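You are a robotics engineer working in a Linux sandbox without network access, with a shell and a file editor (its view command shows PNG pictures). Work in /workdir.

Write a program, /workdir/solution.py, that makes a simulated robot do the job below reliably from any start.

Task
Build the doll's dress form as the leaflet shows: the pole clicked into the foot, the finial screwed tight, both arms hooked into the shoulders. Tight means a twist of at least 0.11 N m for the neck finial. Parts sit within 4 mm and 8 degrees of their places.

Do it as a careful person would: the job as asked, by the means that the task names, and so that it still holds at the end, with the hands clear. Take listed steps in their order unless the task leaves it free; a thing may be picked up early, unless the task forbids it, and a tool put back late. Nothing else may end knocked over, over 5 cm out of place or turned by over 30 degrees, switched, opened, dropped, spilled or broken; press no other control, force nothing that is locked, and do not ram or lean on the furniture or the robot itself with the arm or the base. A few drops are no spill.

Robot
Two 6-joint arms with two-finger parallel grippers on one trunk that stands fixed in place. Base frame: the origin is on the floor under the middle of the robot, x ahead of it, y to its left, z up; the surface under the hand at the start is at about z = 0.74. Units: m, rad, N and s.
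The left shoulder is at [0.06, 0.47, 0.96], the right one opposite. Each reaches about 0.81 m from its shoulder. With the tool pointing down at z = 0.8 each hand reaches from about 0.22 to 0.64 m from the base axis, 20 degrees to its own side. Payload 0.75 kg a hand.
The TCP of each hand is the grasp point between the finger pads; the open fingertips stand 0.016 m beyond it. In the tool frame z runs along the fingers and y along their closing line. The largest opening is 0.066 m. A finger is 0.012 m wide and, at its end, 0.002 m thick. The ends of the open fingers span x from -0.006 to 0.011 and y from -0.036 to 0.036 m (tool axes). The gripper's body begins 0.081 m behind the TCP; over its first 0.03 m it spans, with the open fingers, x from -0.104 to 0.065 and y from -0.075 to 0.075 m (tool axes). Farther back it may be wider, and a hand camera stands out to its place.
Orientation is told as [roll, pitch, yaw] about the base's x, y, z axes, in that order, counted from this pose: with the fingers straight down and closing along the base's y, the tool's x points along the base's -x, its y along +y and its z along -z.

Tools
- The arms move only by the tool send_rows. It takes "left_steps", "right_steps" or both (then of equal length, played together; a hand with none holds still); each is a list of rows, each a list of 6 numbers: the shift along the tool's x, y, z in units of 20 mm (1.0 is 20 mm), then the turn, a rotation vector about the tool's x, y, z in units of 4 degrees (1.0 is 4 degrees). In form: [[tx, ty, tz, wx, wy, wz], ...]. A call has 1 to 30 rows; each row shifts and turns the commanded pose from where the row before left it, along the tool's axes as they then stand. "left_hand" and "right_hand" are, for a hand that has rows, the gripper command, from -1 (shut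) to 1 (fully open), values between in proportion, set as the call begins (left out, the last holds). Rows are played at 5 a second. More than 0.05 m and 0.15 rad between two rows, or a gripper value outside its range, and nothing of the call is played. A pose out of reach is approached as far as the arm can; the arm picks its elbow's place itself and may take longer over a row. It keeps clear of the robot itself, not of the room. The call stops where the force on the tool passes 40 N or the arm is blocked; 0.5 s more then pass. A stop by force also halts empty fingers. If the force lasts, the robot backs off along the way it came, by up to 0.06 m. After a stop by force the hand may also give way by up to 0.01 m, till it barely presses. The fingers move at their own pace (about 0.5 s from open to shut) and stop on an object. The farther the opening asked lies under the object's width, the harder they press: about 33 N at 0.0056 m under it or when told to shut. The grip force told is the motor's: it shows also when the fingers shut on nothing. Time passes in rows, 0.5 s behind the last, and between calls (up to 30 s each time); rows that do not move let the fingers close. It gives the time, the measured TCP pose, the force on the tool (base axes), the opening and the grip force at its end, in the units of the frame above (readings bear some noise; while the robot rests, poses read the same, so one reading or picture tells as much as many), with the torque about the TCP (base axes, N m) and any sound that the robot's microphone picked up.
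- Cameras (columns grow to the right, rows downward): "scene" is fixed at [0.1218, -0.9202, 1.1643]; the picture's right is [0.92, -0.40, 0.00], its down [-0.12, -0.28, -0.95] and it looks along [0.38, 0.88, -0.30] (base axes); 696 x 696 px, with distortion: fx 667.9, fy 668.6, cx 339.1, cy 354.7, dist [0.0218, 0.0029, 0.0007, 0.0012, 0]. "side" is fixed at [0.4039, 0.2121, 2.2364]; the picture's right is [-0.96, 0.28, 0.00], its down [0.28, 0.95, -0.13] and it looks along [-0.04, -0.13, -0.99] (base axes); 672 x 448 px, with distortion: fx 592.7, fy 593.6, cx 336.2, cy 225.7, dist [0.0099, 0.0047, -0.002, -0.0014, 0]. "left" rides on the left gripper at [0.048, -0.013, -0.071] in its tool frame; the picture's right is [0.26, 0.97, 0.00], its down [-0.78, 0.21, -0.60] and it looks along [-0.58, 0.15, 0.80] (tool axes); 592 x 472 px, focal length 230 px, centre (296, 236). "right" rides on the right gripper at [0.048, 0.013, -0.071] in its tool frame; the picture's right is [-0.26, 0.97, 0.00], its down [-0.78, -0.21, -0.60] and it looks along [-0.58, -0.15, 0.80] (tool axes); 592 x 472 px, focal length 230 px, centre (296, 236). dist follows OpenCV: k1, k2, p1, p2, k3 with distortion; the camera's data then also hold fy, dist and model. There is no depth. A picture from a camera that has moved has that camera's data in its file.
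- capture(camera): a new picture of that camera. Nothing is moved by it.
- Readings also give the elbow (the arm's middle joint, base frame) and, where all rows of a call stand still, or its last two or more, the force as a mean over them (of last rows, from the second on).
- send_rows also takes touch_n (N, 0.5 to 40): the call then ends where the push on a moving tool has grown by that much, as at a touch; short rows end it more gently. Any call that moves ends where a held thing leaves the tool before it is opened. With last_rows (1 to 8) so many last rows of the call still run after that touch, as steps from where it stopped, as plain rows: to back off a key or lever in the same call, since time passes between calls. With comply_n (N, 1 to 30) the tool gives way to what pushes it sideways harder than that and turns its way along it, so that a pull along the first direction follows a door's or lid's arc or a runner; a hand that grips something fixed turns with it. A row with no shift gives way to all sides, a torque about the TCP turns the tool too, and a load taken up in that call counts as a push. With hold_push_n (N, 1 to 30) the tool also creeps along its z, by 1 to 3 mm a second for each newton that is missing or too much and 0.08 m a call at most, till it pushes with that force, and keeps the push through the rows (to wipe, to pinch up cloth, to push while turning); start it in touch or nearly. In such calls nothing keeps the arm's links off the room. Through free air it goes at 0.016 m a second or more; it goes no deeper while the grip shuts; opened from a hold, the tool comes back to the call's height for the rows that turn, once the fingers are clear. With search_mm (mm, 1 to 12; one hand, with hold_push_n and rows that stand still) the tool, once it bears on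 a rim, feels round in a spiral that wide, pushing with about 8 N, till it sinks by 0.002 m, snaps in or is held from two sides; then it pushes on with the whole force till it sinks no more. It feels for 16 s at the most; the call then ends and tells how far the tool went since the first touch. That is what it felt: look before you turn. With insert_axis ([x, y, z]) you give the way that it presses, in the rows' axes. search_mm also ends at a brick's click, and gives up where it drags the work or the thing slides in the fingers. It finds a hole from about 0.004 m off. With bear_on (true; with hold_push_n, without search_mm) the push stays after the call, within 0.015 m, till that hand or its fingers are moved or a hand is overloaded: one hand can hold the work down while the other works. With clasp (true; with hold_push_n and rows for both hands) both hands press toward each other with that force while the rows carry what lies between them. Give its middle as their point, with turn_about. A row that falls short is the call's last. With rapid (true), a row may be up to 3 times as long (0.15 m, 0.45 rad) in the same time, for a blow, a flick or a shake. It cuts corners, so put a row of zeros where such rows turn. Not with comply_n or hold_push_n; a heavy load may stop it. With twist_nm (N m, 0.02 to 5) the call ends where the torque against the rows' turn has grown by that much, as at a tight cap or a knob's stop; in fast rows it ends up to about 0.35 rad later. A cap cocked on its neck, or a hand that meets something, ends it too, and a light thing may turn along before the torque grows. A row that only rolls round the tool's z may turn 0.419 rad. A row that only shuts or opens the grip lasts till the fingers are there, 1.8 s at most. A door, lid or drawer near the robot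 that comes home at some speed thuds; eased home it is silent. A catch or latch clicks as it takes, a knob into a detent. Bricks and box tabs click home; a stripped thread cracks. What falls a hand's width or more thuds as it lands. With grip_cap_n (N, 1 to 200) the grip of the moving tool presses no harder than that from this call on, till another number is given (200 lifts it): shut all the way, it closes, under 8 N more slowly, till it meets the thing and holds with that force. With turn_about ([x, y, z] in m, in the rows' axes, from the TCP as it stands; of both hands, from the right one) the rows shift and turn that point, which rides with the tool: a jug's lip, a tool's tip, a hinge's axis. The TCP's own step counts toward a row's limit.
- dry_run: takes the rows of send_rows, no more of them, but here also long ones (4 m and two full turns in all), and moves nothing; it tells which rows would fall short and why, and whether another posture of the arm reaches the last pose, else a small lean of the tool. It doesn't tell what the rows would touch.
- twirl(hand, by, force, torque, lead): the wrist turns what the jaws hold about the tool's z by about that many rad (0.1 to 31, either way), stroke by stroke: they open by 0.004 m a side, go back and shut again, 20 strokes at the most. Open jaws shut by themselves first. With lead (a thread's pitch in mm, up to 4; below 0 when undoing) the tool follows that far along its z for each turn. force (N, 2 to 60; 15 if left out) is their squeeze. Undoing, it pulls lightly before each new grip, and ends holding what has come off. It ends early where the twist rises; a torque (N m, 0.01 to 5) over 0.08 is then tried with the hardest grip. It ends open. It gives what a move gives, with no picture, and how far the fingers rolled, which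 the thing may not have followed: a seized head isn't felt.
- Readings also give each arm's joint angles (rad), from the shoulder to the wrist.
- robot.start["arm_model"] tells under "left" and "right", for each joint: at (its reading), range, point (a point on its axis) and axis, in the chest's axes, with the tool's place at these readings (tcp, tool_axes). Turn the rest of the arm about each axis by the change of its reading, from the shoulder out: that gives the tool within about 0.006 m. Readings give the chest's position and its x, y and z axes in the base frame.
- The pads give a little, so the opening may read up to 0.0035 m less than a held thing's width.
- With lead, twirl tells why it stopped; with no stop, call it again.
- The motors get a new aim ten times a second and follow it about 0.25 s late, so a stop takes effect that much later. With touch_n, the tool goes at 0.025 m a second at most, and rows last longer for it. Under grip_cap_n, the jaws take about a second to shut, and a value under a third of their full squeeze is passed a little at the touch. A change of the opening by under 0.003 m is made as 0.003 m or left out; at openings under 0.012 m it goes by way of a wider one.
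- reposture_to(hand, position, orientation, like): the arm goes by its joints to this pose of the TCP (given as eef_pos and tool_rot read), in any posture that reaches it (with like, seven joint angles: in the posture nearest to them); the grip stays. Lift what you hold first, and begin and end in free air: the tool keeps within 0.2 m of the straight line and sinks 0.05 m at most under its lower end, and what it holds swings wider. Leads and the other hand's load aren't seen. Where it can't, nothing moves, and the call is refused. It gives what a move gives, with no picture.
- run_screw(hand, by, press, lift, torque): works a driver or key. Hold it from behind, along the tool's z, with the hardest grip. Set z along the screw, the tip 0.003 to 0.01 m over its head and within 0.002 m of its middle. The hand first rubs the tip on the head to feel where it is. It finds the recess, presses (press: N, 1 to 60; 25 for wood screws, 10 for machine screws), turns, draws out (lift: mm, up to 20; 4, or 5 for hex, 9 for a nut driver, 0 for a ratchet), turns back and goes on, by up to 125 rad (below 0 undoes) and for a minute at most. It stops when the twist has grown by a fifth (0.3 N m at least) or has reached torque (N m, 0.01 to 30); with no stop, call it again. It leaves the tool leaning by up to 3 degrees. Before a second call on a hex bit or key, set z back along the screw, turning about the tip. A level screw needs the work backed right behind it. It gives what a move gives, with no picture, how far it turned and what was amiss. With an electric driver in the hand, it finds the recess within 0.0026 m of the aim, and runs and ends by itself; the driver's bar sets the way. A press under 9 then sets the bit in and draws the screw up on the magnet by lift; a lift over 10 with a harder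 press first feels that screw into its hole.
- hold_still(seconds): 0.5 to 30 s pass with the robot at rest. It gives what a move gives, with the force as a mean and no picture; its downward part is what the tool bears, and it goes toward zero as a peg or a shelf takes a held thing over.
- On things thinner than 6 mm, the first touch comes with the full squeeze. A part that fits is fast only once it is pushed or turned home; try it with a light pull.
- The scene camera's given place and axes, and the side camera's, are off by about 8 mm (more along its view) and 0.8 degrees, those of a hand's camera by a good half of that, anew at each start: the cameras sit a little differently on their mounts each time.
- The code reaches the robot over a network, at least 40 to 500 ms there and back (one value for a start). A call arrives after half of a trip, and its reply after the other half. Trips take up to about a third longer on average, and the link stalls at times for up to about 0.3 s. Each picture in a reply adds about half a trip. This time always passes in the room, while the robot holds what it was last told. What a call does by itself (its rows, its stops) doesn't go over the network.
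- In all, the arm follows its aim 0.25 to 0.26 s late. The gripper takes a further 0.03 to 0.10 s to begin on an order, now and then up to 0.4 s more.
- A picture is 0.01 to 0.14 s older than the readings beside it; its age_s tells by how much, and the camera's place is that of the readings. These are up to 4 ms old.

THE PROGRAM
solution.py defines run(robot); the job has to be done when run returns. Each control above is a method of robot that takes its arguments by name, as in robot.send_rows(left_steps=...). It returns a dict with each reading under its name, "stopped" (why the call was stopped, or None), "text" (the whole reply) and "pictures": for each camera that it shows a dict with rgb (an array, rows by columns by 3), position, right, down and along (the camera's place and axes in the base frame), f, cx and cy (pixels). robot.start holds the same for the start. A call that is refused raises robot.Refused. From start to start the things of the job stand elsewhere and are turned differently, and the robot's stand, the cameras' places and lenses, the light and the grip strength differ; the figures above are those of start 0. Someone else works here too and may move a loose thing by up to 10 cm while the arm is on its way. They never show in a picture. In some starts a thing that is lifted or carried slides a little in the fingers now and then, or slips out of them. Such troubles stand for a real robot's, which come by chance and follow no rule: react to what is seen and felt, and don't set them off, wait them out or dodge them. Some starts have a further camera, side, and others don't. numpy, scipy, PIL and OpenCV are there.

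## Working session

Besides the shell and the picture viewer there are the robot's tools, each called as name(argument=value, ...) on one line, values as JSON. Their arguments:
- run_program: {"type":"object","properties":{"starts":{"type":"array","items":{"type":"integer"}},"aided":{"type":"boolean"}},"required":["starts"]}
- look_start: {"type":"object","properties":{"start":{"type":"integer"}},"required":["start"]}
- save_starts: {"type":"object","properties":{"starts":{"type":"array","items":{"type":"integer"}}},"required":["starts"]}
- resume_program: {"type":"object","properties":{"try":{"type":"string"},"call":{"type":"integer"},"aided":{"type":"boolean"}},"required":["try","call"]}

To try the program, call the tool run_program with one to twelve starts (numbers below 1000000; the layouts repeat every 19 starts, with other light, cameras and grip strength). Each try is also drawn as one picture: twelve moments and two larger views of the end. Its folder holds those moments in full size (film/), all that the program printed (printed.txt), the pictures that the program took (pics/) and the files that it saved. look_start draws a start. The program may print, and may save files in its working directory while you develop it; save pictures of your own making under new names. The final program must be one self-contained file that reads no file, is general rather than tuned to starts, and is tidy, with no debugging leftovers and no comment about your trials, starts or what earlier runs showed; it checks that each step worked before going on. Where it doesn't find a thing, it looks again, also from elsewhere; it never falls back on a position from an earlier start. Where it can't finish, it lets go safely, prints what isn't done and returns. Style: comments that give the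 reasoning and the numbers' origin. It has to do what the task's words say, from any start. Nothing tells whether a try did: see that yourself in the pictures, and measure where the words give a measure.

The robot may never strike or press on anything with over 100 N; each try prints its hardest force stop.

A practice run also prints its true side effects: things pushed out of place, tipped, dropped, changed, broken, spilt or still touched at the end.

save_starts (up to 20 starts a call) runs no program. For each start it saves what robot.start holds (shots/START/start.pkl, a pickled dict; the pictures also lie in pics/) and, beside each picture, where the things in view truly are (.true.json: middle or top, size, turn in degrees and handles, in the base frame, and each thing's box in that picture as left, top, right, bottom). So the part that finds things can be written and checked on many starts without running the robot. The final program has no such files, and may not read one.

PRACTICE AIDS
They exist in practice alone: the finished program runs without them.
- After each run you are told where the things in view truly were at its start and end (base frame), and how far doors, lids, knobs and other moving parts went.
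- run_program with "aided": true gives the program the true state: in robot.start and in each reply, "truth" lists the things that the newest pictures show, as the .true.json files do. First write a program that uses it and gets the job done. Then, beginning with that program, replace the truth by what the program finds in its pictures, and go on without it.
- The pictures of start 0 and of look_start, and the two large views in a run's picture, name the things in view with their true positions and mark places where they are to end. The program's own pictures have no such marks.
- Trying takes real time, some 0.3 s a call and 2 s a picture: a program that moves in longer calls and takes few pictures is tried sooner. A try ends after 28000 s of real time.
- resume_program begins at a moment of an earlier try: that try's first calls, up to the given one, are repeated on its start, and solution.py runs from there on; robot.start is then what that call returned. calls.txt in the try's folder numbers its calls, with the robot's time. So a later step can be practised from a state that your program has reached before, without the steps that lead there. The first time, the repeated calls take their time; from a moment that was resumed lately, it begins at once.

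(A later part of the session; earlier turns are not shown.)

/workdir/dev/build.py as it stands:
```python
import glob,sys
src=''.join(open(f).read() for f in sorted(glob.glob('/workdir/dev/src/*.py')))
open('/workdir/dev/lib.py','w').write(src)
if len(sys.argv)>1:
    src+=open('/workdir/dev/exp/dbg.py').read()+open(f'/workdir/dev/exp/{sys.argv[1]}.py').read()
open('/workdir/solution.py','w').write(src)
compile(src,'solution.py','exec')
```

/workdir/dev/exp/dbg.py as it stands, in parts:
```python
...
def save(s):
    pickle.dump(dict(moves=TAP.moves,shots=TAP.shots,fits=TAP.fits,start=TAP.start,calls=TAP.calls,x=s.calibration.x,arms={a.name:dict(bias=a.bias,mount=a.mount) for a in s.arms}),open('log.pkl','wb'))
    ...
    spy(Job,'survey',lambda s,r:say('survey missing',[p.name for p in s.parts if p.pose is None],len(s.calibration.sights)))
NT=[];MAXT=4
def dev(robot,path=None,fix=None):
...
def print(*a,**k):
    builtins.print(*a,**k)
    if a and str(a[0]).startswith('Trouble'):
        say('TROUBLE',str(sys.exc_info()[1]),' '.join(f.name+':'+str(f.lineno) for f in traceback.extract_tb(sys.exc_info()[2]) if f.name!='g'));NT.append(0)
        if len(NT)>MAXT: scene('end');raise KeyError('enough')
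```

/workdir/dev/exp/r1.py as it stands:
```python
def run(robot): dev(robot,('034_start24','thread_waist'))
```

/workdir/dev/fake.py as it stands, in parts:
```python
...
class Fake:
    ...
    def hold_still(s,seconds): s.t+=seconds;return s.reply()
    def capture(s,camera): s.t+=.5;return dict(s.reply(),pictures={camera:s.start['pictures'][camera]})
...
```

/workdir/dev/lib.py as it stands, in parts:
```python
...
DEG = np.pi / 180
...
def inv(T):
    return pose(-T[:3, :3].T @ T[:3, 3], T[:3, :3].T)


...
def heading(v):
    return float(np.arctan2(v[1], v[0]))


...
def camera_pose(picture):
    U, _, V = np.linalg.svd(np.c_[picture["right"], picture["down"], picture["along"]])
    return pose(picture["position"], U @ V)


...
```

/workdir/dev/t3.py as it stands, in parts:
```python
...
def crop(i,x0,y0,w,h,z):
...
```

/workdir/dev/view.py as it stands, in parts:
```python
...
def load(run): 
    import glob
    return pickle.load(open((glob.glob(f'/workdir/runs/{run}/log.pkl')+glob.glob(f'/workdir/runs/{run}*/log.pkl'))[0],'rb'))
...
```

run_program(starts=[100,101,102,103,104,105,106,107,108,109], aided=false)

```text
start 100: the program ran to its end; ended at 1165 s after 625 calls; force stops 0; side effects: none; picture: runs/045_start100/film.png
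truly, at the start (base frame, m): dress form foot middle [0.43, 0.01, 0.754], turned -90.0 degrees; pole sleeve middle [0.583, -0.356, 0.765], turned -13.0 degrees; hip block middle [0.3, 0.195, 0.768], turned -90.0 degrees; waist disc middle [0.335, 0.425, 0.744], turned -166.0 degrees; waist block middle [0.4, 0.195, 0.759], turned -90.0 degrees; waist disc middle [0.326, 0.327, 0.749], turned -145.0 degrees; chest block middle [0.5, 0.195, 0.763], turned -90.0 degrees; shoulder block middle [0.5, 0.33, 0.755], turned -90.0 degrees; neck block middle [0.519, -0.464, 0.752], turned 46.0 degrees; padded arm middle [0.365, -0.223, 0.753], turned -90.0 degrees; padded arm middle [0.365, -0.308, 0.753], turned -90.0 degrees; square pole middle [0.402, -0.14, 0.762], turned -90.0 degrees; neck finial middle [0.5, -0.2, 0.761], turned -90.0 degrees; form block tray middle [0.4, 0.26, 0.746], turned -90.0 degrees; form fittings tray middle [0.4, -0.24, 0.748], turned -90.0 degrees; leaflet middle [0.732, -0.231, 0.873], turned -95.0 degrees
truly, at the end (base frame, m): dress form foot middle [0.327, 0.061, 0.754], turned 1.0 degrees; pole sleeve middle [0.327, 0.061, 0.797], turned 91.0 degrees; hip block middle [0.327, 0.061, 0.845], turned 1.0 degrees; waist disc middle [0.327, 0.061, 0.909], turned 179.0 degrees; waist block middle [0.327, 0.061, 0.89], turned 3.0 degrees; waist disc middle [0.327, 0.061, 0.872], turned 1.0 degrees; chest block middle [0.327, 0.061, 0.931], turned 0.0 degrees; shoulder block middle [0.327, 0.061, 0.959], turned 0.0 degrees; neck block middle [0.327, 0.061, 0.981], turned -179.0 degrees; padded arm middle [0.371, 0.061, 0.914], turned 0.0 degrees; padded arm middle [0.282, 0.06, 0.914], turned -180.0 degrees; square pole middle [0.327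, 0.061, 0.878], turned 2.0 degrees; neck finial middle [0.327, 0.061, 1.009], turned -100.0 degrees; form block tray middle [0.401, 0.263, 0.746], turned -90.0 degrees; form fittings tray middle [0.4, -0.24, 0.748], turned -90.0 degrees; bobbin cover middle [0.445, -0.625, 0.758], turned -90.0 degrees
Trouble: the chest has moved.

start 101: the program ran to its end; ended at 1064 s after 574 calls; force stops 0; side effects: none; picture: runs/045_start101/film.png
truly, at the start (base frame, m): dress form foot middle [0.43, 0.01, 0.754], turned -90.0 degrees; pole sleeve middle [0.492, -0.362, 0.77], turned 101.0 degrees; hip block middle [0.3, 0.195, 0.768], turned -90.0 degrees; waist disc middle [0.282, 0.312, 0.749], turned -81.0 degrees; waist block middle [0.4, 0.195, 0.759], turned -90.0 degrees; waist disc middle [0.375, 0.362, 0.749], turned -170.0 degrees; chest block middle [0.5, 0.195, 0.763], turned -90.0 degrees; shoulder block middle [0.5, 0.33, 0.755], turned -90.0 degrees; neck block middle [0.485, -0.262, 0.757], turned -90.0 degrees; padded arm middle [0.35, -0.225, 0.753], turned -90.0 degrees; padded arm middle [0.35, -0.31, 0.753], turned -90.0 degrees; square pole middle [0.386, -0.142, 0.762], turned -90.0 degrees; neck finial middle [0.484, -0.202, 0.761], turned -90.0 degrees; form fittings tray middle [0.384, -0.242, 0.748], turned -90.0 degrees; form block tray middle [0.4, 0.26, 0.746], turned -90.0 degrees; leaflet middle [0.725, -0.293, 0.873], turned -103.0 degrees
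truly, at the end (base frame, m): dress form foot middle [0.344, 0.053, 0.754], turned 6.0 degrees; pole sleeve middle [0.344, 0.053, 0.797], turned -176.0 degrees; hip block middle [0.344, 0.053, 0.844], turned 3.0 degrees; waist disc middle [0.344, 0.052, 0.872], turned 3.0 degrees; waist block middle [0.344, 0.052, 0.89], turned 3.0 degrees; waist disc middle [0.344, 0.053, 0.909], turned -177.0 degrees; chest block middle [0.344, 0.053, 0.931], turned 3.0 degrees; shoulder block middle [0.344, 0.053, 0.959], turned 3.0 degrees; neck block middle [0.344, 0.053, 0.981], turned 3.0 degrees; padded arm middle [0.3, 0.051, 0.914], turned -177.0 degrees; padded arm middle [0.389, 0.056, 0.914], turned 3.0 degrees; square pole middle [0.344, 0.053, 0.878], turned 6.0 degrees; neck finial middle [0.344, 0.053, 1.009], turned -49.0 degrees; form block tray middle [0.4, 0.26, 0.746], turned -90.0 degrees; form fittings tray middle [0.385, -0.242, 0.748], turned -90.0 degrees; bobbin cover middle [0.445, -0.625, 0.758], turned -90.0 degrees

start 102: the program ran to its end; ended at 1232 s after 629 calls; force stops 0; side effects: none; picture: runs/045_start102/film.png
truly, at the start (base frame, m): dress form foot middle [0.38, 0.01, 0.754], turned -90.0 degrees; pole sleeve middle [0.494, -0.438, 0.765], turned -107.0 degrees; hip block middle [0.25, 0.195, 0.768], turned -90.0 degrees; waist disc middle [0.268, 0.369, 0.749], turned 3.0 degrees; waist block middle [0.35, 0.195, 0.759], turned -90.0 degrees; waist disc middle [0.324, 0.293, 0.749], turned -4.0 degrees; chest block middle [0.45, 0.195, 0.763], turned -90.0 degrees; shoulder block middle [0.45, 0.33, 0.755], turned -90.0 degrees; neck block middle [0.526, -0.328, 0.752], turned -140.0 degrees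; padded arm middle [0.315, -0.223, 0.753], turned -90.0 degrees; padded arm middle [0.315, -0.308, 0.753], turned -90.0 degrees; square pole middle [0.352, -0.14, 0.762], turned -90.0 degrees; neck finial middle [0.45, -0.2, 0.761], turned -90.0 degrees; form block tray middle [0.35, 0.26, 0.746], turned -90.0 degrees; form fittings tray middle [0.35, -0.24, 0.748], turned -90.0 degrees; leaflet middle [0.68, -0.23, 0.873], turned -86.0 degrees
truly, at the end (base frame, m): dress form foot middle [0.337, 0.058, 0.754], turned 3.0 degrees; pole sleeve middle [0.337, 0.058, 0.797], turned 4.0 degrees; hip block middle [0.337, 0.058, 0.844], turned 1.0 degrees; waist disc middle [0.337, 0.058, 0.909], turned 178.0 degrees; waist block middle [0.337, 0.058, 0.89], turned 2.0 degrees; waist disc middle [0.337, 0.058, 0.872], turned -179.0 degrees; chest block middle [0.337, 0.058, 0.931], turned 1.0 degrees; shoulder block middle [0.337, 0.058, 0.959], turned 1.0 degrees; neck block middle [0.337, 0.058, 0.981], turned 0.0 degrees; padded arm middle [0.382, 0.059, 0.914], turned 1.0 degrees; padded arm middle [0.293, 0.058, 0.914], turned -179.0 degrees; square pole middle [0.337, 0.058, 0.878], turned 2.0 degrees; neck finial middle [0.337, 0.058, 1.009], turned -109.0 degrees; form block tray middle [0.35, 0.26, 0.746], turned -90.0 degrees; form fittings tray middle [0.343, -0.239, 0.748], turned -91.0 degrees; leaflet middle [0.68, -0.23, 0.873], turned -86.0 degrees
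Trouble: the fingers do not get round the neck.

start 103: the program ran to its end; ended at 1193 s after 555 calls; force stops 0; side effects: none; picture: runs/045_start103/film.png
truly, at the start (base frame, m): dress form foot middle [0.43, 0.11, 0.754], turned -90.0 degrees; pole sleeve middle [0.515, -0.174, 0.77], turned -154.0 degrees; hip block middle [0.3, 0.295, 0.768], turned -90.0 degrees; waist disc middle [0.3, 0.43, 0.749], turned -90.0 degrees; waist block middle [0.4, 0.295, 0.759], turned -90.0 degrees; waist disc middle [0.346, 0.533, 0.744], turned -171.0 degrees; chest block middle [0.5, 0.295, 0.763], turned -90.0 degrees; shoulder block middle [0.5, 0.43, 0.755], turned -90.0 degrees; neck block middle [0.583, -0.254, 0.752], turned 164.0 degrees; padded arm middle [0.365, -0.123, 0.753], turned -90.0 degrees; padded arm middle [0.365, -0.208, 0.753], turned -90.0 degrees; square pole middle [0.402, -0.04, 0.762], turned -90.0 degrees; neck finial middle [0.5, -0.1, 0.761], turned -90.0 degrees; form block tray middle [0.4, 0.36, 0.746], turned -90.0 degrees; form fittings tray middle [0.4, -0.14, 0.748], turned -90.0 degrees; leaflet middle [0.725, -0.167, 0.873], turned -92.0 degrees
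truly, at the end (base frame, m): dress form foot middle [0.34, 0.102, 0.754], turned 2.0 degrees; pole sleeve middle [0.34, 0.102, 0.797], turned 0.0 degrees; hip block middle [0.34, 0.101, 0.844], turned -179.0 degrees; waist disc middle [0.34, 0.102, 0.872], turned 1.0 degrees; waist block middle [0.34, 0.102, 0.89], turned 0.0 degrees; waist disc middle [0.34, 0.102, 0.909], turned -180.0 degrees; chest block middle [0.34, 0.102, 0.931], turned 0.0 degrees; shoulder block middle [0.34, 0.102, 0.959], turned 1.0 degrees; neck block middle [0.34, 0.102, 0.981], turned 1.0 degrees; padded arm middle [0.384, 0.102, 0.914], turned 1.0 degrees; padded arm middle [0.295, 0.101, 0.914], turned -179.0 degrees; square pole middle [0.34, 0.102, 0.878], turned 93.0 degrees; neck finial middle [0.34, 0.102, 1.009], turned -136.0 degrees; form block tray middle [0.4, 0.36, 0.746], turned -90.0 degrees; form fittings tray middle [0.4, -0.14, 0.748], turned -90.0 degrees; bobbin case middle [0.35, -0.52, 0.747], turned -90.0 degrees
Trouble: the chest has moved.

start 104: the program ran to its end; ended at 1070 s after 577 calls; force stops 0; side effects: none; picture: runs/045_start104/film.png
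truly, at the start (base frame, m): dress form foot middle [0.48, 0.01, 0.754], turned -90.0 degrees; pole sleeve middle [0.642, -0.368, 0.765], turned 12.0 degrees; hip block middle [0.35, 0.195, 0.768], turned -90.0 degrees; waist disc middle [0.383, 0.344, 0.749], turned -115.0 degrees; waist block middle [0.45, 0.195, 0.759], turned -90.0 degrees; waist disc middle [0.47, 0.305, 0.749], turned 65.0 degrees; chest block middle [0.55, 0.195, 0.763], turned -90.0 degrees; shoulder block middle [0.55, 0.33, 0.755], turned -90.0 degrees; neck block middle [0.55, -0.26, 0.757], turned -90.0 degrees; padded arm middle [0.415, -0.223, 0.753], turned -90.0 degrees; padded arm middle [0.415, -0.308, 0.753], turned -90.0 degrees; square pole middle [0.452, -0.14, 0.762], turned -90.0 degrees; neck finial middle [0.55, -0.2, 0.761], turned -90.0 degrees; form fittings tray middle [0.45, -0.24, 0.748], turned -90.0 degrees; form block tray middle [0.45, 0.26, 0.746], turned -90.0 degrees
truly, at the end (base frame, m): dress form foot middle [0.335, 0.063, 0.754], turned 2.0 degrees; pole sleeve middle [0.335, 0.063, 0.797], turned -179.0 degrees; hip block middle [0.335, 0.063, 0.845], turned 1.0 degrees; waist disc middle [0.335, 0.063, 0.909], turned 0.0 degrees; waist block middle [0.335, 0.062, 0.89], turned 0.0 degrees; waist disc middle [0.335, 0.063, 0.872], turned 180.0 degrees; chest block middle [0.335, 0.062, 0.931], turned 0.0 degrees; shoulder block middle [0.335, 0.062, 0.959], turned 0.0 degrees; neck block middle [0.335, 0.062, 0.981], turned 0.0 degrees; padded arm middle [0.38, 0.063, 0.914], turned 0.0 degrees; padded arm middle [0.291, 0.063, 0.914], turned -180.0 degrees; square pole middle [0.335, 0.063, 0.878], turned 2.0 degrees; neck finial middle [0.335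, 0.063, 1.009], turned 13.0 degrees; form block tray middle [0.451, 0.264, 0.746], turned -91.0 degrees; form fittings tray middle [0.45, -0.24, 0.748], turned -90.0 degrees; bobbin case middle [0.4, -0.62, 0.747], turned -90.0 degrees

start 105: the program ran to its end; ended at 1239 s after 605 calls; force stops 0; side effects: none; picture: runs/045_start105/film.png
truly, at the start (base frame, m): dress form foot middle [0.38, 0.11, 0.754], turned -90.0 degrees; pole sleeve middle [0.47, -0.212, 0.77], turned -73.0 degrees; hip block middle [0.25, 0.295, 0.768], turned -90.0 degrees; waist disc middle [0.25, 0.43, 0.749], turned -90.0 degrees; waist block middle [0.35, 0.295, 0.759], turned -90.0 degrees; waist disc middle [0.367, 0.403, 0.749], turned -163.0 degrees; chest block middle [0.45, 0.295, 0.763], turned -90.0 degrees; shoulder block middle [0.45, 0.43, 0.755], turned -90.0 degrees; neck block middle [0.527, -0.175, 0.752], turned 25.0 degrees; padded arm middle [0.315, -0.123, 0.753], turned -90.0 degrees; padded arm middle [0.315, -0.208, 0.753], turned -90.0 degrees; square pole middle [0.352, -0.04, 0.762], turned -90.0 degrees; neck finial middle [0.45, -0.1, 0.761], turned -90.0 degrees; form block tray middle [0.35, 0.36, 0.746], turned -90.0 degrees; form fittings tray middle [0.35, -0.14, 0.748], turned -90.0 degrees
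truly, at the end (base frame, m): dress form foot middle [0.339, 0.093, 0.754], turned 2.0 degrees; pole sleeve middle [0.339, 0.093, 0.797], turned 0.0 degrees; hip block middle [0.339, 0.093, 0.844], turned -178.0 degrees; waist disc middle [0.339, 0.093, 0.872], turned 179.0 degrees; waist block middle [0.339, 0.093, 0.89], turned 1.0 degrees; waist disc middle [0.339, 0.093, 0.909], turned 176.0 degrees; chest block middle [0.339, 0.093, 0.931], turned 1.0 degrees; shoulder block middle [0.339, 0.093, 0.959], turned 1.0 degrees; neck block middle [0.339, 0.093, 0.981], turned -180.0 degrees; padded arm middle [0.384, 0.093, 0.914], turned 1.0 degrees; padded arm middle [0.294, 0.093, 0.914], turned -179.0 degrees; square pole middle [0.339, 0.093, 0.878], turned 92.0 degrees; neck finial middle [0.339, 0.093, 1.009], turned -114.0 degrees; form block tray middle [0.35, 0.36, 0.746], turned -90.0 degrees; form fittings tray middle [0.35, -0.14, 0.748], turned -90.0 degrees; bobbin case middle [0.3, -0.52, 0.747], turned -90.0 degrees

start 106: the program ran to its end; ended at 833 s after 387 calls; force stops 0; side effects: none; picture: runs/045_start106/film.png
truly, at the start (base frame, m): dress form foot middle [0.43, 0.11, 0.754], turned -90.0 degrees; pole sleeve middle [0.529, -0.322, 0.765], turned 122.0 degrees; hip block middle [0.3, 0.295, 0.768], turned -90.0 degrees; waist disc middle [0.285, 0.412, 0.749], turned -107.0 degrees; waist block middle [0.4, 0.295, 0.759], turned -90.0 degrees; waist disc middle [0.396, 0.468, 0.749], turned -2.0 degrees; chest block middle [0.5, 0.295, 0.763], turned -90.0 degrees; shoulder block middle [0.5, 0.43, 0.755], turned -90.0 degrees; neck block middle [0.579, -0.186, 0.752], turned 144.0 degrees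; padded arm middle [0.365, -0.123, 0.753], turned -90.0 degrees; padded arm middle [0.365, -0.208, 0.753], turned -90.0 degrees; square pole middle [0.402, -0.04, 0.762], turned -90.0 degrees; neck finial middle [0.5, -0.1, 0.761], turned -90.0 degrees; form fittings tray middle [0.4, -0.14, 0.748], turned -90.0 degrees; form block tray middle [0.4, 0.36, 0.746], turned -90.0 degrees; leaflet middle [0.733, -0.126, 0.873], turned -86.0 degrees
truly, at the end (base frame, m): dress form foot middle [0.344, 0.08, 0.754], turned -87.0 degrees; pole sleeve middle [0.345, 0.08, 0.797], turned -176.0 degrees; hip block middle [0.3, 0.295, 0.768], turned -90.0 degrees; waist disc middle [0.285, 0.412, 0.749], turned -107.0 degrees; waist block middle [0.4, 0.295, 0.759], turned -90.0 degrees; waist disc middle [0.396, 0.468, 0.749], turned -2.0 degrees; chest block middle [0.5, 0.295, 0.763], turned -90.0 degrees; shoulder block middle [0.5, 0.43, 0.755], turned -90.0 degrees; neck block middle [0.579, -0.186, 0.752], turned 144.0 degrees; padded arm middle [0.365, -0.123, 0.753], turned -90.0 degrees; padded arm middle [0.365, -0.208, 0.753], turned -90.0 degrees; square pole middle [0.344, 0.08, 0.878], turned 4.0 degrees; neck finial middle [0.5, -0.1, 0.761], turned -90.0 degrees; form block tray middle [0.4, 0.36, 0.746], turned -90.0 degrees; form fittings tray middle [0.4, -0.14, 0.748], turned -90.0 degrees; bobbin case middle [0.35, -0.52, 0.747], turned -90.0 degrees
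Trouble: the fingers do not get round the hip.
Trouble: the fingers do not get round the hip.
Trouble: the fingers do not get round the hip.
Trouble: the fingers do not get round the hip.
Trouble: the fingers do not get round the hip.
Trouble: no free way for the left hand.
Trouble: the fingers do not get round the hip.
Trouble: the fingers do not get round the hip.
Trouble: the fingers do not get round the hip.
Trouble: no free way for the left hand.
Trouble: the fingers do not get round the hip.
Trouble: no free way for the left hand.
Trouble: the fingers do not get round the hip.
Trouble: no free way for the left hand.
Trouble: the fingers do not get round the hip.
Trouble: the fingers do not get round the hip.
Not done: thread (hip).
Not done: thread (lower disc).
Not done: thread (waist).
Not done: thread (upper disc).
Not done: thread (chest).
Not done: thread (shoulder).
Not done: thread (neck).
Not done: cap (finial).
Not done: tighten (finial).
Not done: hook (first arm).
Not done: hook (second arm).

start 107: the program ran to its end; ended at 1116 s after 535 calls; force stops 0; side effects: none; picture: runs/045_start107/film.png
truly, at the start (base frame, m): dress form foot middle [0.43, 0.01, 0.754], turned -90.0 degrees; pole sleeve middle [0.512, -0.423, 0.765], turned -93.0 degrees; hip block middle [0.3, 0.195, 0.768], turned -90.0 degrees; waist disc middle [0.321, 0.315, 0.749], turned 42.0 degrees; waist block middle [0.4, 0.195, 0.759], turned -90.0 degrees; waist disc middle [0.4, 0.33, 0.749], turned -90.0 degrees; chest block middle [0.5, 0.195, 0.763], turned -90.0 degrees; shoulder block middle [0.5, 0.33, 0.755], turned -90.0 degrees; neck block middle [0.584, -0.286, 0.752], turned 117.0 degrees; padded arm middle [0.365, -0.223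, 0.753], turned -90.0 degrees; padded arm middle [0.365, -0.308, 0.753], turned -90.0 degrees; square pole middle [0.402, -0.14, 0.762], turned -90.0 degrees; neck finial middle [0.5, -0.2, 0.761], turned -90.0 degrees; form block tray middle [0.4, 0.26, 0.746], turned -90.0 degrees; form fittings tray middle [0.4, -0.24, 0.748], turned -90.0 degrees
truly, at the end (base frame, m): dress form foot middle [0.344, 0.058, 0.754], turned 4.0 degrees; pole sleeve middle [0.344, 0.058, 0.797], turned 3.0 degrees; hip block middle [0.344, 0.058, 0.844], turned 4.0 degrees; waist disc middle [0.344, 0.058, 0.872], turned -177.0 degrees; waist block middle [0.344, 0.058, 0.89], turned 3.0 degrees; waist disc middle [0.344, 0.058, 0.909], turned 3.0 degrees; chest block middle [0.344, 0.058, 0.931], turned 2.0 degrees; shoulder block middle [0.344, 0.058, 0.959], turned 1.0 degrees; neck block middle [0.344, 0.058, 0.981], turned -89.0 degrees; padded arm middle [0.3, 0.057, 0.914], turned -179.0 degrees; padded arm middle [0.389, 0.058, 0.914], turned 1.0 degrees; square pole middle [0.344, 0.058, 0.878], turned 5.0 degrees; neck finial middle [0.344, 0.058, 1.009], turned -108.0 degrees; form block tray middle [0.4, 0.26, 0.746], turned -90.0 degrees; form fittings tray middle [0.4, -0.24, 0.748], turned -90.0 degrees; bobbin case middle [0.35, -0.62, 0.747], turned -90.0 degrees
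Trouble: the shoulder was missed.

start 108: the program ran to its end; ended at 1446 s after 760 calls; force stops 0; side effects: none; picture: runs/045_start108/film.png
truly, at the start (base frame, m): dress form foot middle [0.53, 0.06, 0.754], turned -90.0 degrees; pole sleeve middle [0.639, -0.388, 0.765], turned 135.0 degrees; hip block middle [0.4, 0.245, 0.768], turned -90.0 degrees; waist disc middle [0.444, 0.385, 0.749], turned -98.0 degrees; waist block middle [0.5, 0.245, 0.759], turned -90.0 degrees; waist disc middle [0.521, 0.408, 0.749], turned 89.0 degrees; chest block middle [0.6, 0.245, 0.763], turned -90.0 degrees; shoulder block middle [0.601, 0.396, 0.755], turned -93.0 degrees; neck block middle [0.618, -0.223, 0.757], turned 88.0 degrees; padded arm middle [0.465, -0.173, 0.753], turned -90.0 degrees; padded arm middle [0.465, -0.258, 0.753], turned -90.0 degrees; square pole middle [0.502, -0.09, 0.762], turned -90.0 degrees; neck finial middle [0.6, -0.15, 0.761], turned -90.0 degrees; form block tray middle [0.5, 0.31, 0.746], turned -90.0 degrees; form fittings tray middle [0.5, -0.19, 0.748], turned -90.0 degrees
truly, at the end (base frame, m): dress form foot middle [0.348, 0.081, 0.754], turned 2.0 degrees; pole sleeve middle [0.348, 0.081, 0.797], turned -89.0 degrees; hip block middle [0.348, 0.081, 0.844], turned 1.0 degrees; waist disc middle [0.348, 0.08, 0.872], turned 0.0 degrees; waist block middle [0.348, 0.08, 0.89], turned 1.0 degrees; waist disc middle [0.349, 0.08, 0.909], turned 180.0 degrees; chest block middle [0.348, 0.081, 0.931], turned 1.0 degrees; shoulder block middle [0.348, 0.081, 0.959], turned -1.0 degrees; neck block middle [0.348, 0.081, 0.981], turned 179.0 degrees; padded arm middle [0.304, 0.082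, 0.914], turned 179.0 degrees; padded arm middle [0.393, 0.08, 0.914], turned -1.0 degrees; square pole middle [0.348, 0.081, 0.878], turned 92.0 degrees; neck finial middle [0.348, 0.081, 1.009], turned -92.0 degrees; form block tray middle [0.5, 0.31, 0.746], turned -90.0 degrees; form fittings tray middle [0.5, -0.19, 0.748], turned -90.0 degrees; bobbin case middle [0.45, -0.57, 0.747], turned -90.0 degrees
Trouble: the hip slipped out of the fingers.
Trouble: the shoulder does not go in.
Trouble: the neck slipped out of the fingers.

start 109: the program ran to its end; ended at 1082 s after 532 calls; force stops 0; side effects: none; picture: runs/045_start109/film.png
truly, at the start (base frame, m): dress form foot middle [0.43, 0.01, 0.754], turned -90.0 degrees; pole sleeve middle [0.546, -0.41, 0.765], turned -170.0 degrees; hip block middle [0.298, 0.2, 0.768], turned -88.0 degrees; waist disc middle [0.31, 0.348, 0.749], turned 58.0 degrees; waist block middle [0.398, 0.203, 0.759], turned -88.0 degrees; waist disc middle [0.406, 0.322, 0.749], turned 45.0 degrees; chest block middle [0.498, 0.206, 0.763], turned -88.0 degrees; shoulder block middle [0.494, 0.341, 0.755], turned -88.0 degrees; neck block middle [0.597, -0.336, 0.752], turned 90.0 degrees; padded arm middle [0.365, -0.223, 0.753], turned -90.0 degrees; padded arm middle [0.365, -0.308, 0.753], turned -90.0 degrees; square pole middle [0.402, -0.14, 0.762], turned -90.0 degrees; neck finial middle [0.5, -0.2, 0.761], turned -90.0 degrees; form fittings tray middle [0.4, -0.24, 0.748], turned -90.0 degrees; form block tray middle [0.396, 0.268, 0.746], turned -88.0 degrees; leaflet middle [0.731, -0.28, 0.873], turned -90.0 degrees
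truly, at the end (base frame, m): dress form foot middle [0.337, 0.065, 0.754], turned 3.0 degrees; pole sleeve middle [0.336, 0.066, 0.797], turned 3.0 degrees; hip block middle [0.336, 0.066, 0.844], turned 3.0 degrees; waist disc middle [0.337, 0.066, 0.872], turned -178.0 degrees; waist block middle [0.336, 0.066, 0.89], turned 4.0 degrees; waist disc middle [0.336, 0.066, 0.909], turned -177.0 degrees; chest block middle [0.336, 0.066, 0.931], turned 3.0 degrees; shoulder block middle [0.336, 0.066, 0.959], turned 2.0 degrees; neck block middle [0.336, 0.066, 0.981], turned -89.0 degrees; padded arm middle [0.381, 0.067, 0.914], turned 2.0 degrees; padded arm middle [0.292, 0.065, 0.914], turned -178.0 degrees; square pole middle [0.337, 0.065, 0.878], turned 3.0 degrees; neck finial middle [0.337, 0.065, 1.009], turned -32.0 degrees; form block tray middle [0.396, 0.269, 0.746], turned -88.0 degrees; form fittings tray middle [0.4, -0.24, 0.748], turned -90.0 degrees; bobbin case middle [0.35, -0.62, 0.747], turned -90.0 degrees
```

View /workdir/runs/045_start106/film.png

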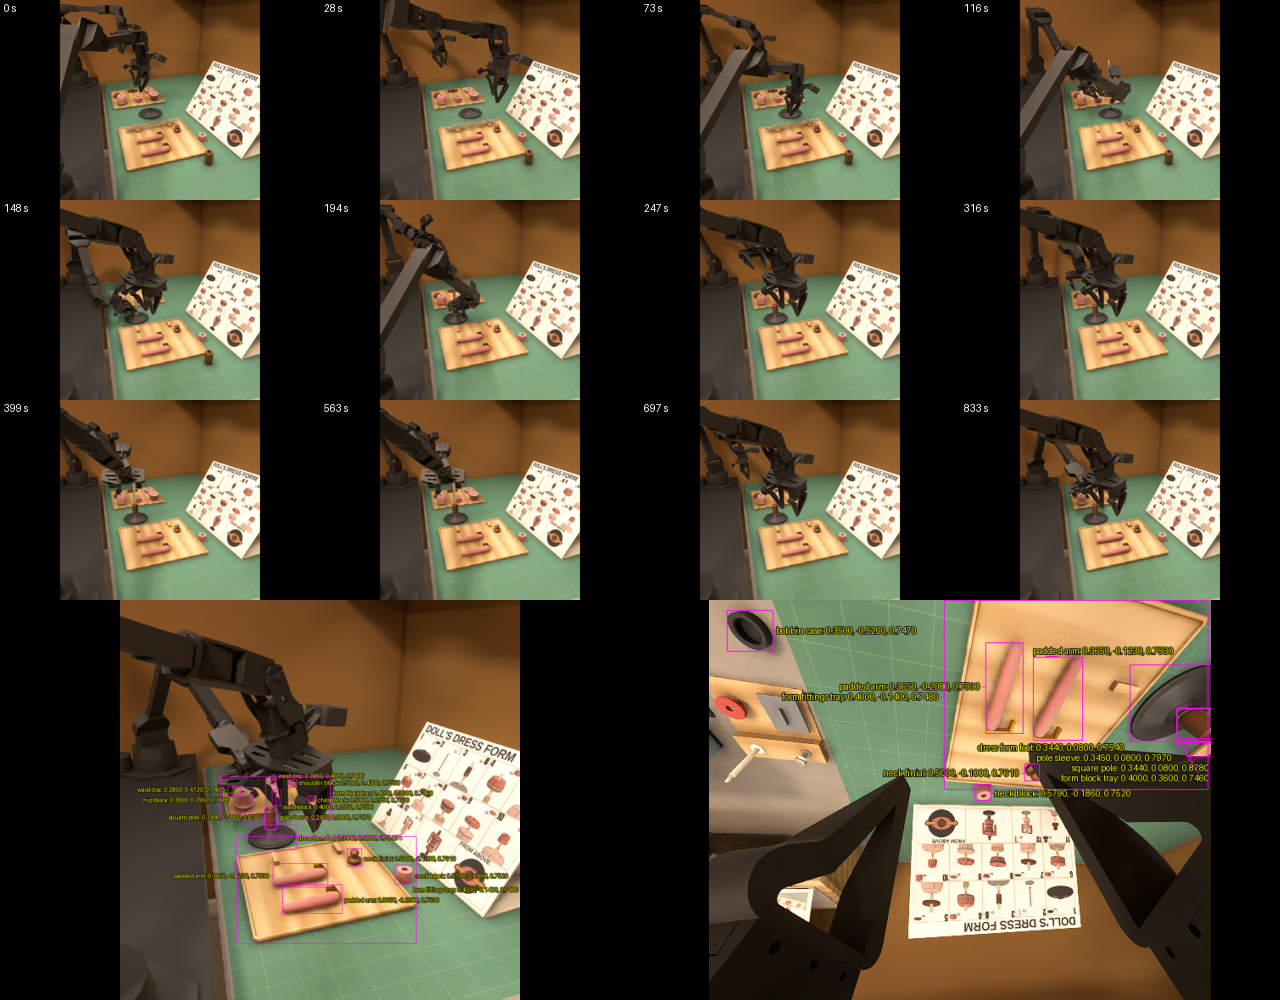

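```bash
cd /workdir/runs/045_start106; cp /workdir/solution.py /workdir/dev/sol_045.py; ls; sed -n 88,135p calls.txt | cut -c1-200; ls pics | head -60 | tr '\n' ' '
```

```text
calls.txt
film
film.png
pics
printed.txt
solution.py
88 188.9 s send_rows
89 194.3 s send_rows
90 196.1 s send_rows
91 198.4 s send_rows
92 198.6 s capture
93 198.8 s capture
94 206.0 s send_rows
95 206.2 s capture
96 208.0 s send_rows
97 209.5 s send_rows
98 211.0 s send_rows
99 212.5 s send_rows
100 214.1 s send_rows
101 215.6 s send_rows
102 218.2 s send_rows
103 219.4 s send_rows
104 220.5 s send_rows
105 222.6 s send_rows
106 228.8 s send_rows
107 234.0 s send_rows
108 238.4 s send_rows
109 238.6 s capture
110 242.5 s send_rows
111 242.7 s capture
112 246.8 s send_rows
113 249.6 s send_rows
114 249.8 s capture
115 253.1 s send_rows
116 253.3 s capture
117 256.5 s send_rows
118 256.8 s capture
119 264.2 s send_rows
120 264.4 s capture
121 266.2 s send_rows
122 267.7 s send_rows
123 269.2 s send_rows
124 270.7 s send_rows
125 272.2 s send_rows
126 273.7 s send_rows
127 276.1 s send_rows
128 277.2 s send_rows
129 278.3 s send_rows
130 280.4 s send_rows
131 286.4 s send_rows
132 290.8 s send_rows
133 291.0 s capture
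134 294.8 s send_rows
135 295.2 s capture
000_left.json 000_left.png 000_right.json 000_right.png 000_scene.json 000_scene.png 000_side.json 000_side.png 004_left.json 004_left.png 007_left.json 007_left.png 009_left.json 009_left.png 012_left.json 012_left.png 014_left.json 014_left.png 017_left.json 017_left.png 021_right.json 021_right.png 023_right.json 023_right.png 026_right.json 026_right.png 028_right.json 028_right.png 031_right.json 031_right.png 033_right.json 033_right.png 038_right.json 038_right.png 053_right.json 053_right.png 055_right.json 055_right.png 056_left.json 056_left.png 060_left.json 060_left.png 091_left.json 091_left.png 094_right.json 094_right.png 104_right.json 104_right.png 106_right.json 106_right.png 107_left.json 107_left.png 115_left.json 115_left.png 116_right.json 116_right.png 119_left.json 119_left.png 135_left.json 135_left.png 
```

```bash
cd /workdir/dev; sed -i 's/NT=\[\];MAXT=4/NT=[];MAXT=4/' exp/dbg.py; cat > exp/full1.py <<'E'
MAXT=1
def run(robot): dev(robot)
E
python3 build.py full1
```

```text
(no output)
```

run_program(starts=[106], aided=true)

```text
start 106: the program ran to its end; ended at 1076 s after 557 calls; force stops 0; side effects: none; picture: runs/046_start106/film.png
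truly, at the start (base frame, m): dress form foot middle [0.43, 0.11, 0.754], turned -90.0 degrees; pole sleeve middle [0.529, -0.322, 0.765], turned 122.0 degrees; hip block middle [0.3, 0.295, 0.768], turned -90.0 degrees; waist disc middle [0.285, 0.412, 0.749], turned -107.0 degrees; waist block middle [0.4, 0.295, 0.759], turned -90.0 degrees; waist disc middle [0.396, 0.468, 0.749], turned -2.0 degrees; chest block middle [0.5, 0.295, 0.763], turned -90.0 degrees; shoulder block middle [0.5, 0.43, 0.755], turned -90.0 degrees; neck block middle [0.579, -0.186, 0.752], turned 144.0 degrees; padded arm middle [0.365, -0.123, 0.753], turned -90.0 degrees; padded arm middle [0.365, -0.208, 0.753], turned -90.0 degrees; square pole middle [0.402, -0.04, 0.762], turned -90.0 degrees; neck finial middle [0.5, -0.1, 0.761], turned -90.0 degrees; form fittings tray middle [0.4, -0.14, 0.748], turned -90.0 degrees; form block tray middle [0.4, 0.36, 0.746], turned -90.0 degrees; leaflet middle [0.733, -0.126, 0.873], turned -86.0 degrees
truly, at the end (base frame, m): dress form foot middle [0.333, 0.096, 0.754], turned 4.0 degrees; pole sleeve middle [0.333, 0.096, 0.797], turned -86.0 degrees; hip block middle [0.333, 0.096, 0.844], turned -178.0 degrees; waist disc middle [0.332, 0.096, 0.872], turned 2.0 degrees; waist block middle [0.333, 0.096, 0.89], turned 1.0 degrees; waist disc middle [0.333, 0.096, 0.909], turned 2.0 degrees; chest block middle [0.333, 0.096, 0.931], turned 0.0 degrees; shoulder block middle [0.333, 0.096, 0.959], turned 0.0 degrees; neck block middle [0.333, 0.096, 0.981], turned -89.0 degrees; padded arm middle [0.377, 0.095, 0.914], turned 0.0 degrees; padded arm middle [0.288, 0.097, 0.914], turned 180.0 degrees; square pole middle [0.333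, 0.096, 0.878], turned 94.0 degrees; neck finial middle [0.333, 0.096, 1.009], turned -164.0 degrees; form block tray middle [0.401, 0.359, 0.746], turned -90.0 degrees; form fittings tray middle [0.4, -0.14, 0.748], turned -90.0 degrees; bobbin case middle [0.35, -0.52, 0.747], turned -90.0 degrees
Trouble: the upper disc slipped out of the fingers.
left: 0 []
```

```bash
cd /workdir/runs/045_start106; ls pics/*.png | wc -l; cat pics/119_left.json; echo; ls film; grep -n "hip" -A3 ../046_start106/dbg.txt | head -20 | cut -c1-200; cd /workdir/dev; python3 - <<'E'
import json,glob,numpy as np
from lib import *
for f in sorted(glob.glob('/workdir/runs/045_start106/pics/*left.json'))[8:40]:
    j=json.load(open(f));C=camera_pose(j)
    m=np.eye(4);m[:3,3]=[0.048,-0.013,-0.071];m[:3,:3]=np.array([[0.26,0.97,0],[-0.78,0.21,-0.6],[-0.58,0.15,0.8]]).T
    T=C@np.linalg.inv(m);print(f[-14:],T[:3,3].round(3),'az %.0f tilt %.0f'%(heading(T[:3,2])/DEG,np.arccos(-T[2,2])/DEG))
E
```

```text
95
{"position": [0.31, 0.2166, 0.9007], "right": [-0.9859, -0.1385, -0.0944], "down": [-0.155, 0.5397, 0.8275], "along": [-0.0636, 0.8305, -0.5535], "f": 229.8, "cx": 296.0, "cy": 236.0, "age_s": 0.049}
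00_0s.png
01_28s.png
02_73s.png
03_116s.png
04_148s.png
05_194s.png
06_247s.png
07_316s.png
08_399s.png
09_563s.png
10_697s.png
11_833s.png
28:[88 189] == thread hip
29-[95 207] picked gap 55.8 from 66
30:[95 207] put hip [448. 660. 740.] r[ 0.  0. 96.]
31-[102 224] plan left w 0.16 tilt 55 az 96 -90 drop 0
32-[110 238] picked gap 56.1 from 66
33-[117 256] compare [  4.    2.  191.3] r[-0.3  0.2  0.5] sup [93. 93. 93. 92. 93. 67.] F [-4.   2.6 -1.7]
--
36:[126 272] seated hip True 0.94 [ 0.9 -0.8  1.1 -6.7 -1.4 -4.6]
37:[126 272] CK thread_hip
38-[126 272] done [0.341, 0.082, 0.845] y93 t0 | foot [0.341, 0.082, 0.754] y-89 t0 [341.5  84.2 739.5] r[-0.  0. 90.]
39-[126 272] == thread lower disc
40-[126 272] plan left w 0.08 tilt 35 az -107 -90 drop 36
/060_left.json [0.373 0.14  0.855] az -25 tilt 46
/091_left.json [0.284 0.064 0.83 ] az -1 tilt 62
/107_left.json [0.307 0.121 1.082] az -35 tilt 63
/115_left.json [0.307 0.12  1.083] az -35 tilt 63
/119_left.json [0.304 0.287 0.85 ] az 84 tilt 20
/135_left.json [0.297 0.232 0.983] az -72 tilt 50
/141_left.json [0.294 0.36  0.916] az -68 tilt 14
/143_left.json [0.31  0.308 0.931] az 111 tilt 5
/145_left.json [0.243 0.305 0.922] az -3 tilt 18
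/148_left.json [0.305 0.285 0.851] az 81 tilt 20
/162_left.json [0.296 0.234 0.984] az -72 tilt 50
/168_left.json [0.295 0.359 0.915] az -68 tilt 14
/170_left.json [0.31  0.309 0.931] az 110 tilt 5
/172_left.json [0.243 0.305 0.922] az -3 tilt 18
/175_left.json [0.306 0.285 0.85 ] az 81 tilt 21
/189_left.json [0.296 0.233 0.982] az -72 tilt 50
/194_left.json [0.294 0.359 0.915] az -68 tilt 14
/197_left.json [0.31  0.309 0.931] az 108 tilt 5
/199_left.json [0.243 0.306 0.922] az -3 tilt 18
/201_left.json [0.306 0.286 0.851] az 81 tilt 21
/215_left.json [0.296 0.235 0.984] az -72 tilt 50
/221_left.json [0.296 0.361 0.916] az -67 tilt 14
/223_left.json [0.311 0.311 0.931] az 110 tilt 4
/225_left.json [0.244 0.306 0.923] az -3 tilt 18
/228_left.json [0.307 0.279 0.849] az 84 tilt 55
/246_left.json [0.298 0.235 0.986] az -72 tilt 50
/251_left.json [0.296 0.359 0.916] az -67 tilt 14
/253_left.json [0.311 0.309 0.932] az 110 tilt 4
/256_left.json [0.243 0.307 0.922] az -3 tilt 18
/258_left.json [0.307 0.286 0.852] az 81 tilt 20
/272_left.json [0.297 0.235 0.984] az -72 tilt 50
/277_left.json [0.296 0.362 0.916] az -67 tilt 15
```

View /workdir/runs/045_start106/pics/119_left.png

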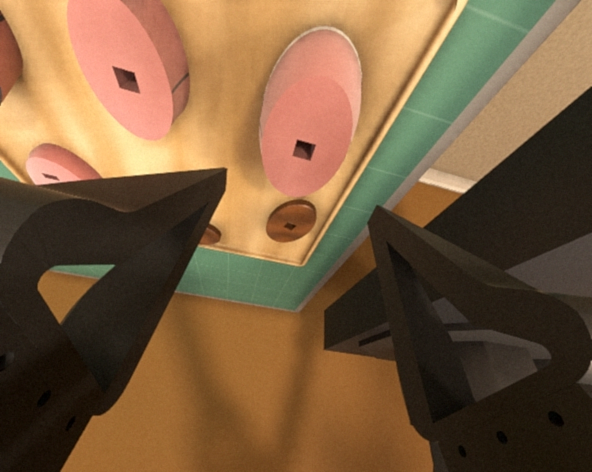

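```bash
cd /workdir/runs/045_start106; python3 -c "
from PIL import Image
ims=[Image.open('film/'+f) for f in ('06_247s.png','07_316s.png','10_697s.png','11_833s.png')]
W=Image.new('RGB',(1400,1400))
for i,m in enumerate(ims): W.paste(m.crop((0,60,420,480)).resize((700,700)),(i%2*700,i//2*700))
W.save('/workdir/pics/v.png')"; cat /workdir/dev/res.py
```

```text
# res.py RUN ckname : build a resume program and print the call number
import sys,re,subprocess
run,ck=sys.argv[1:3]
open('exp/r1.py','w').write(f"def run(robot): dev(robot,({run!r},{ck!r}))\n")
subprocess.run(['python3','build.py','r1'])
print([l for l in open(f'/workdir/runs/{run}/dbg.txt') if 'CK '+ck in l])
```

```bash
cd /workdir; cat > solution.py <<'E'
def run(robot):
    print(robot.start['text'])
    for c in ('scene','left','right','side'):
        try: robot.capture(camera=c)
        except Exception as e: print(e)
    print(robot.hold_still(seconds=1)['text'])
E
```

```text
(no output)
```

resume_program(try="045_start106", call=102)

```text
start 106: the program ran to its end; ended at 221 s after 5 calls; force stops 0; side effects: none; picture: runs/047_start106/film.png
truly, at the start (base frame, m): dress form foot middle [0.43, 0.11, 0.754], turned -90.0 degrees; pole sleeve middle [0.529, -0.322, 0.765], turned 122.0 degrees; hip block middle [0.3, 0.295, 0.768], turned -90.0 degrees; waist disc middle [0.285, 0.412, 0.749], turned -107.0 degrees; waist block middle [0.4, 0.295, 0.759], turned -90.0 degrees; waist disc middle [0.396, 0.468, 0.749], turned -2.0 degrees; chest block middle [0.5, 0.295, 0.763], turned -90.0 degrees; shoulder block middle [0.5, 0.43, 0.755], turned -90.0 degrees; neck block middle [0.579, -0.186, 0.752], turned 144.0 degrees; padded arm middle [0.365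, -0.123, 0.753], turned -90.0 degrees; padded arm middle [0.365, -0.208, 0.753], turned -90.0 degrees; square pole middle [0.402, -0.04, 0.762], turned -90.0 degrees; neck finial middle [0.5, -0.1, 0.761], turned -90.0 degrees; form fittings tray middle [0.4, -0.14, 0.748], turned -90.0 degrees; form block tray middle [0.4, 0.36, 0.746], turned -90.0 degrees; leaflet middle [0.733, -0.126, 0.873], turned -86.0 degrees
truly, at the end (base frame, m): dress form foot middle [0.344, 0.08, 0.754], turned -87.0 degrees; pole sleeve middle [0.345, 0.08, 0.797], turned -176.0 degrees; hip block middle [0.3, 0.295, 0.768], turned -90.0 degrees; waist disc middle [0.285, 0.412, 0.749], turned -107.0 degrees; waist block middle [0.4, 0.295, 0.759], turned -90.0 degrees; waist disc middle [0.396, 0.468, 0.749], turned -2.0 degrees; chest block middle [0.5, 0.295, 0.763], turned -90.0 degrees; shoulder block middle [0.5, 0.43, 0.755], turned -90.0 degrees; neck block middle [0.579, -0.186, 0.752], turned 144.0 degrees; padded arm middle [0.365, -0.123, 0.753], turned -90.0 degrees; padded arm middle [0.365, -0.208, 0.753], turned -90.0 degrees; square pole middle [0.344, 0.08, 0.878], turned 4.0 degrees; neck finial middle [0.5, -0.1, 0.761], turned -90.0 degrees; form block tray middle [0.4, 0.36, 0.746], turned -90.0 degrees; form fittings tray middle [0.4, -0.14, 0.748], turned -90.0 degrees; leaflet middle [0.733, -0.126, 0.873], turned -86.0 degrees
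time_s: 217.7
left_eef_pos: [0.3069, 0.2853, 0.7936]
left_tool_rot: [-0.009, -0.355, 1.461]
left_force: [0.6, -2.3, -0.1]
left_torque: [0.25, 0.21, 0.17]
left_finger_gap: 0.066
left_grip_force: 0.1
left_joint angles: [0.817, 0.368, 0.0, 2.115, -0.346, 0.916, 2.524]
left_elbow: [0.172, 0.3511, 1.218]
right_eef_pos: [0.3513, 0.0226, 0.8367]
right_tool_rot: [0.135, -0.977, 1.791]
right_force: [1.8, 1.9, -3.2]
right_torque: [0.03, -0.07, -0.16]
right_finger_gap: 0.0483
right_grip_force: 0.1
right_joint angles: [0.763, 0.778, 0.0, 1.456, 1.262, 0.946, -1.927]
right_elbow: [0.2431, -0.2949, 1.132]
left joints allow a turn about the tool's z of: [5.585, -0.524]
chest position: [-0.0, -0.0001, 0.96]
chest axes: [[1.0, 0.0, 0.0], [0.0, 1.0, 0.0], [0.0, 0.0, 1.0]]
time_s: 220.4
left_eef_pos: [0.3068, 0.2853, 0.7935]
left_tool_rot: [-0.009, -0.355, 1.461]
left_force: [0.9, -0.9, 0.4]
left_mean force: [1.3, -1.57, 0.62]
left_torque: [0.22, 0.16, 0.14]
left_finger_gap: 0.066
left_grip_force: 0.0
left_joint angles: [0.819, 0.368, 0.0, 2.115, -0.346, 0.916, 2.524]
left_elbow: [0.172, 0.3511, 1.218]
right_eef_pos: [0.3514, 0.0226, 0.837]
right_tool_rot: [0.135, -0.977, 1.791]
right_force: [1.8, 1.1, -1.8]
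right_mean force: [1.8, 2.15, -2.64]
right_torque: [0.01, -0.08, -0.09]
right_finger_gap: 0.0483
right_grip_force: 0.0
right_joint angles: [0.763, 0.777, 0.0, 1.456, 1.262, 0.946, -1.927]
right_elbow: [0.2431, -0.2949, 1.132]
chest position: [-0.0, -0.0001, 0.96]
chest axes: [[1.0, 0.0, 0.0], [0.0, 1.0, 0.0], [0.0, 0.0, 1.0]]
```

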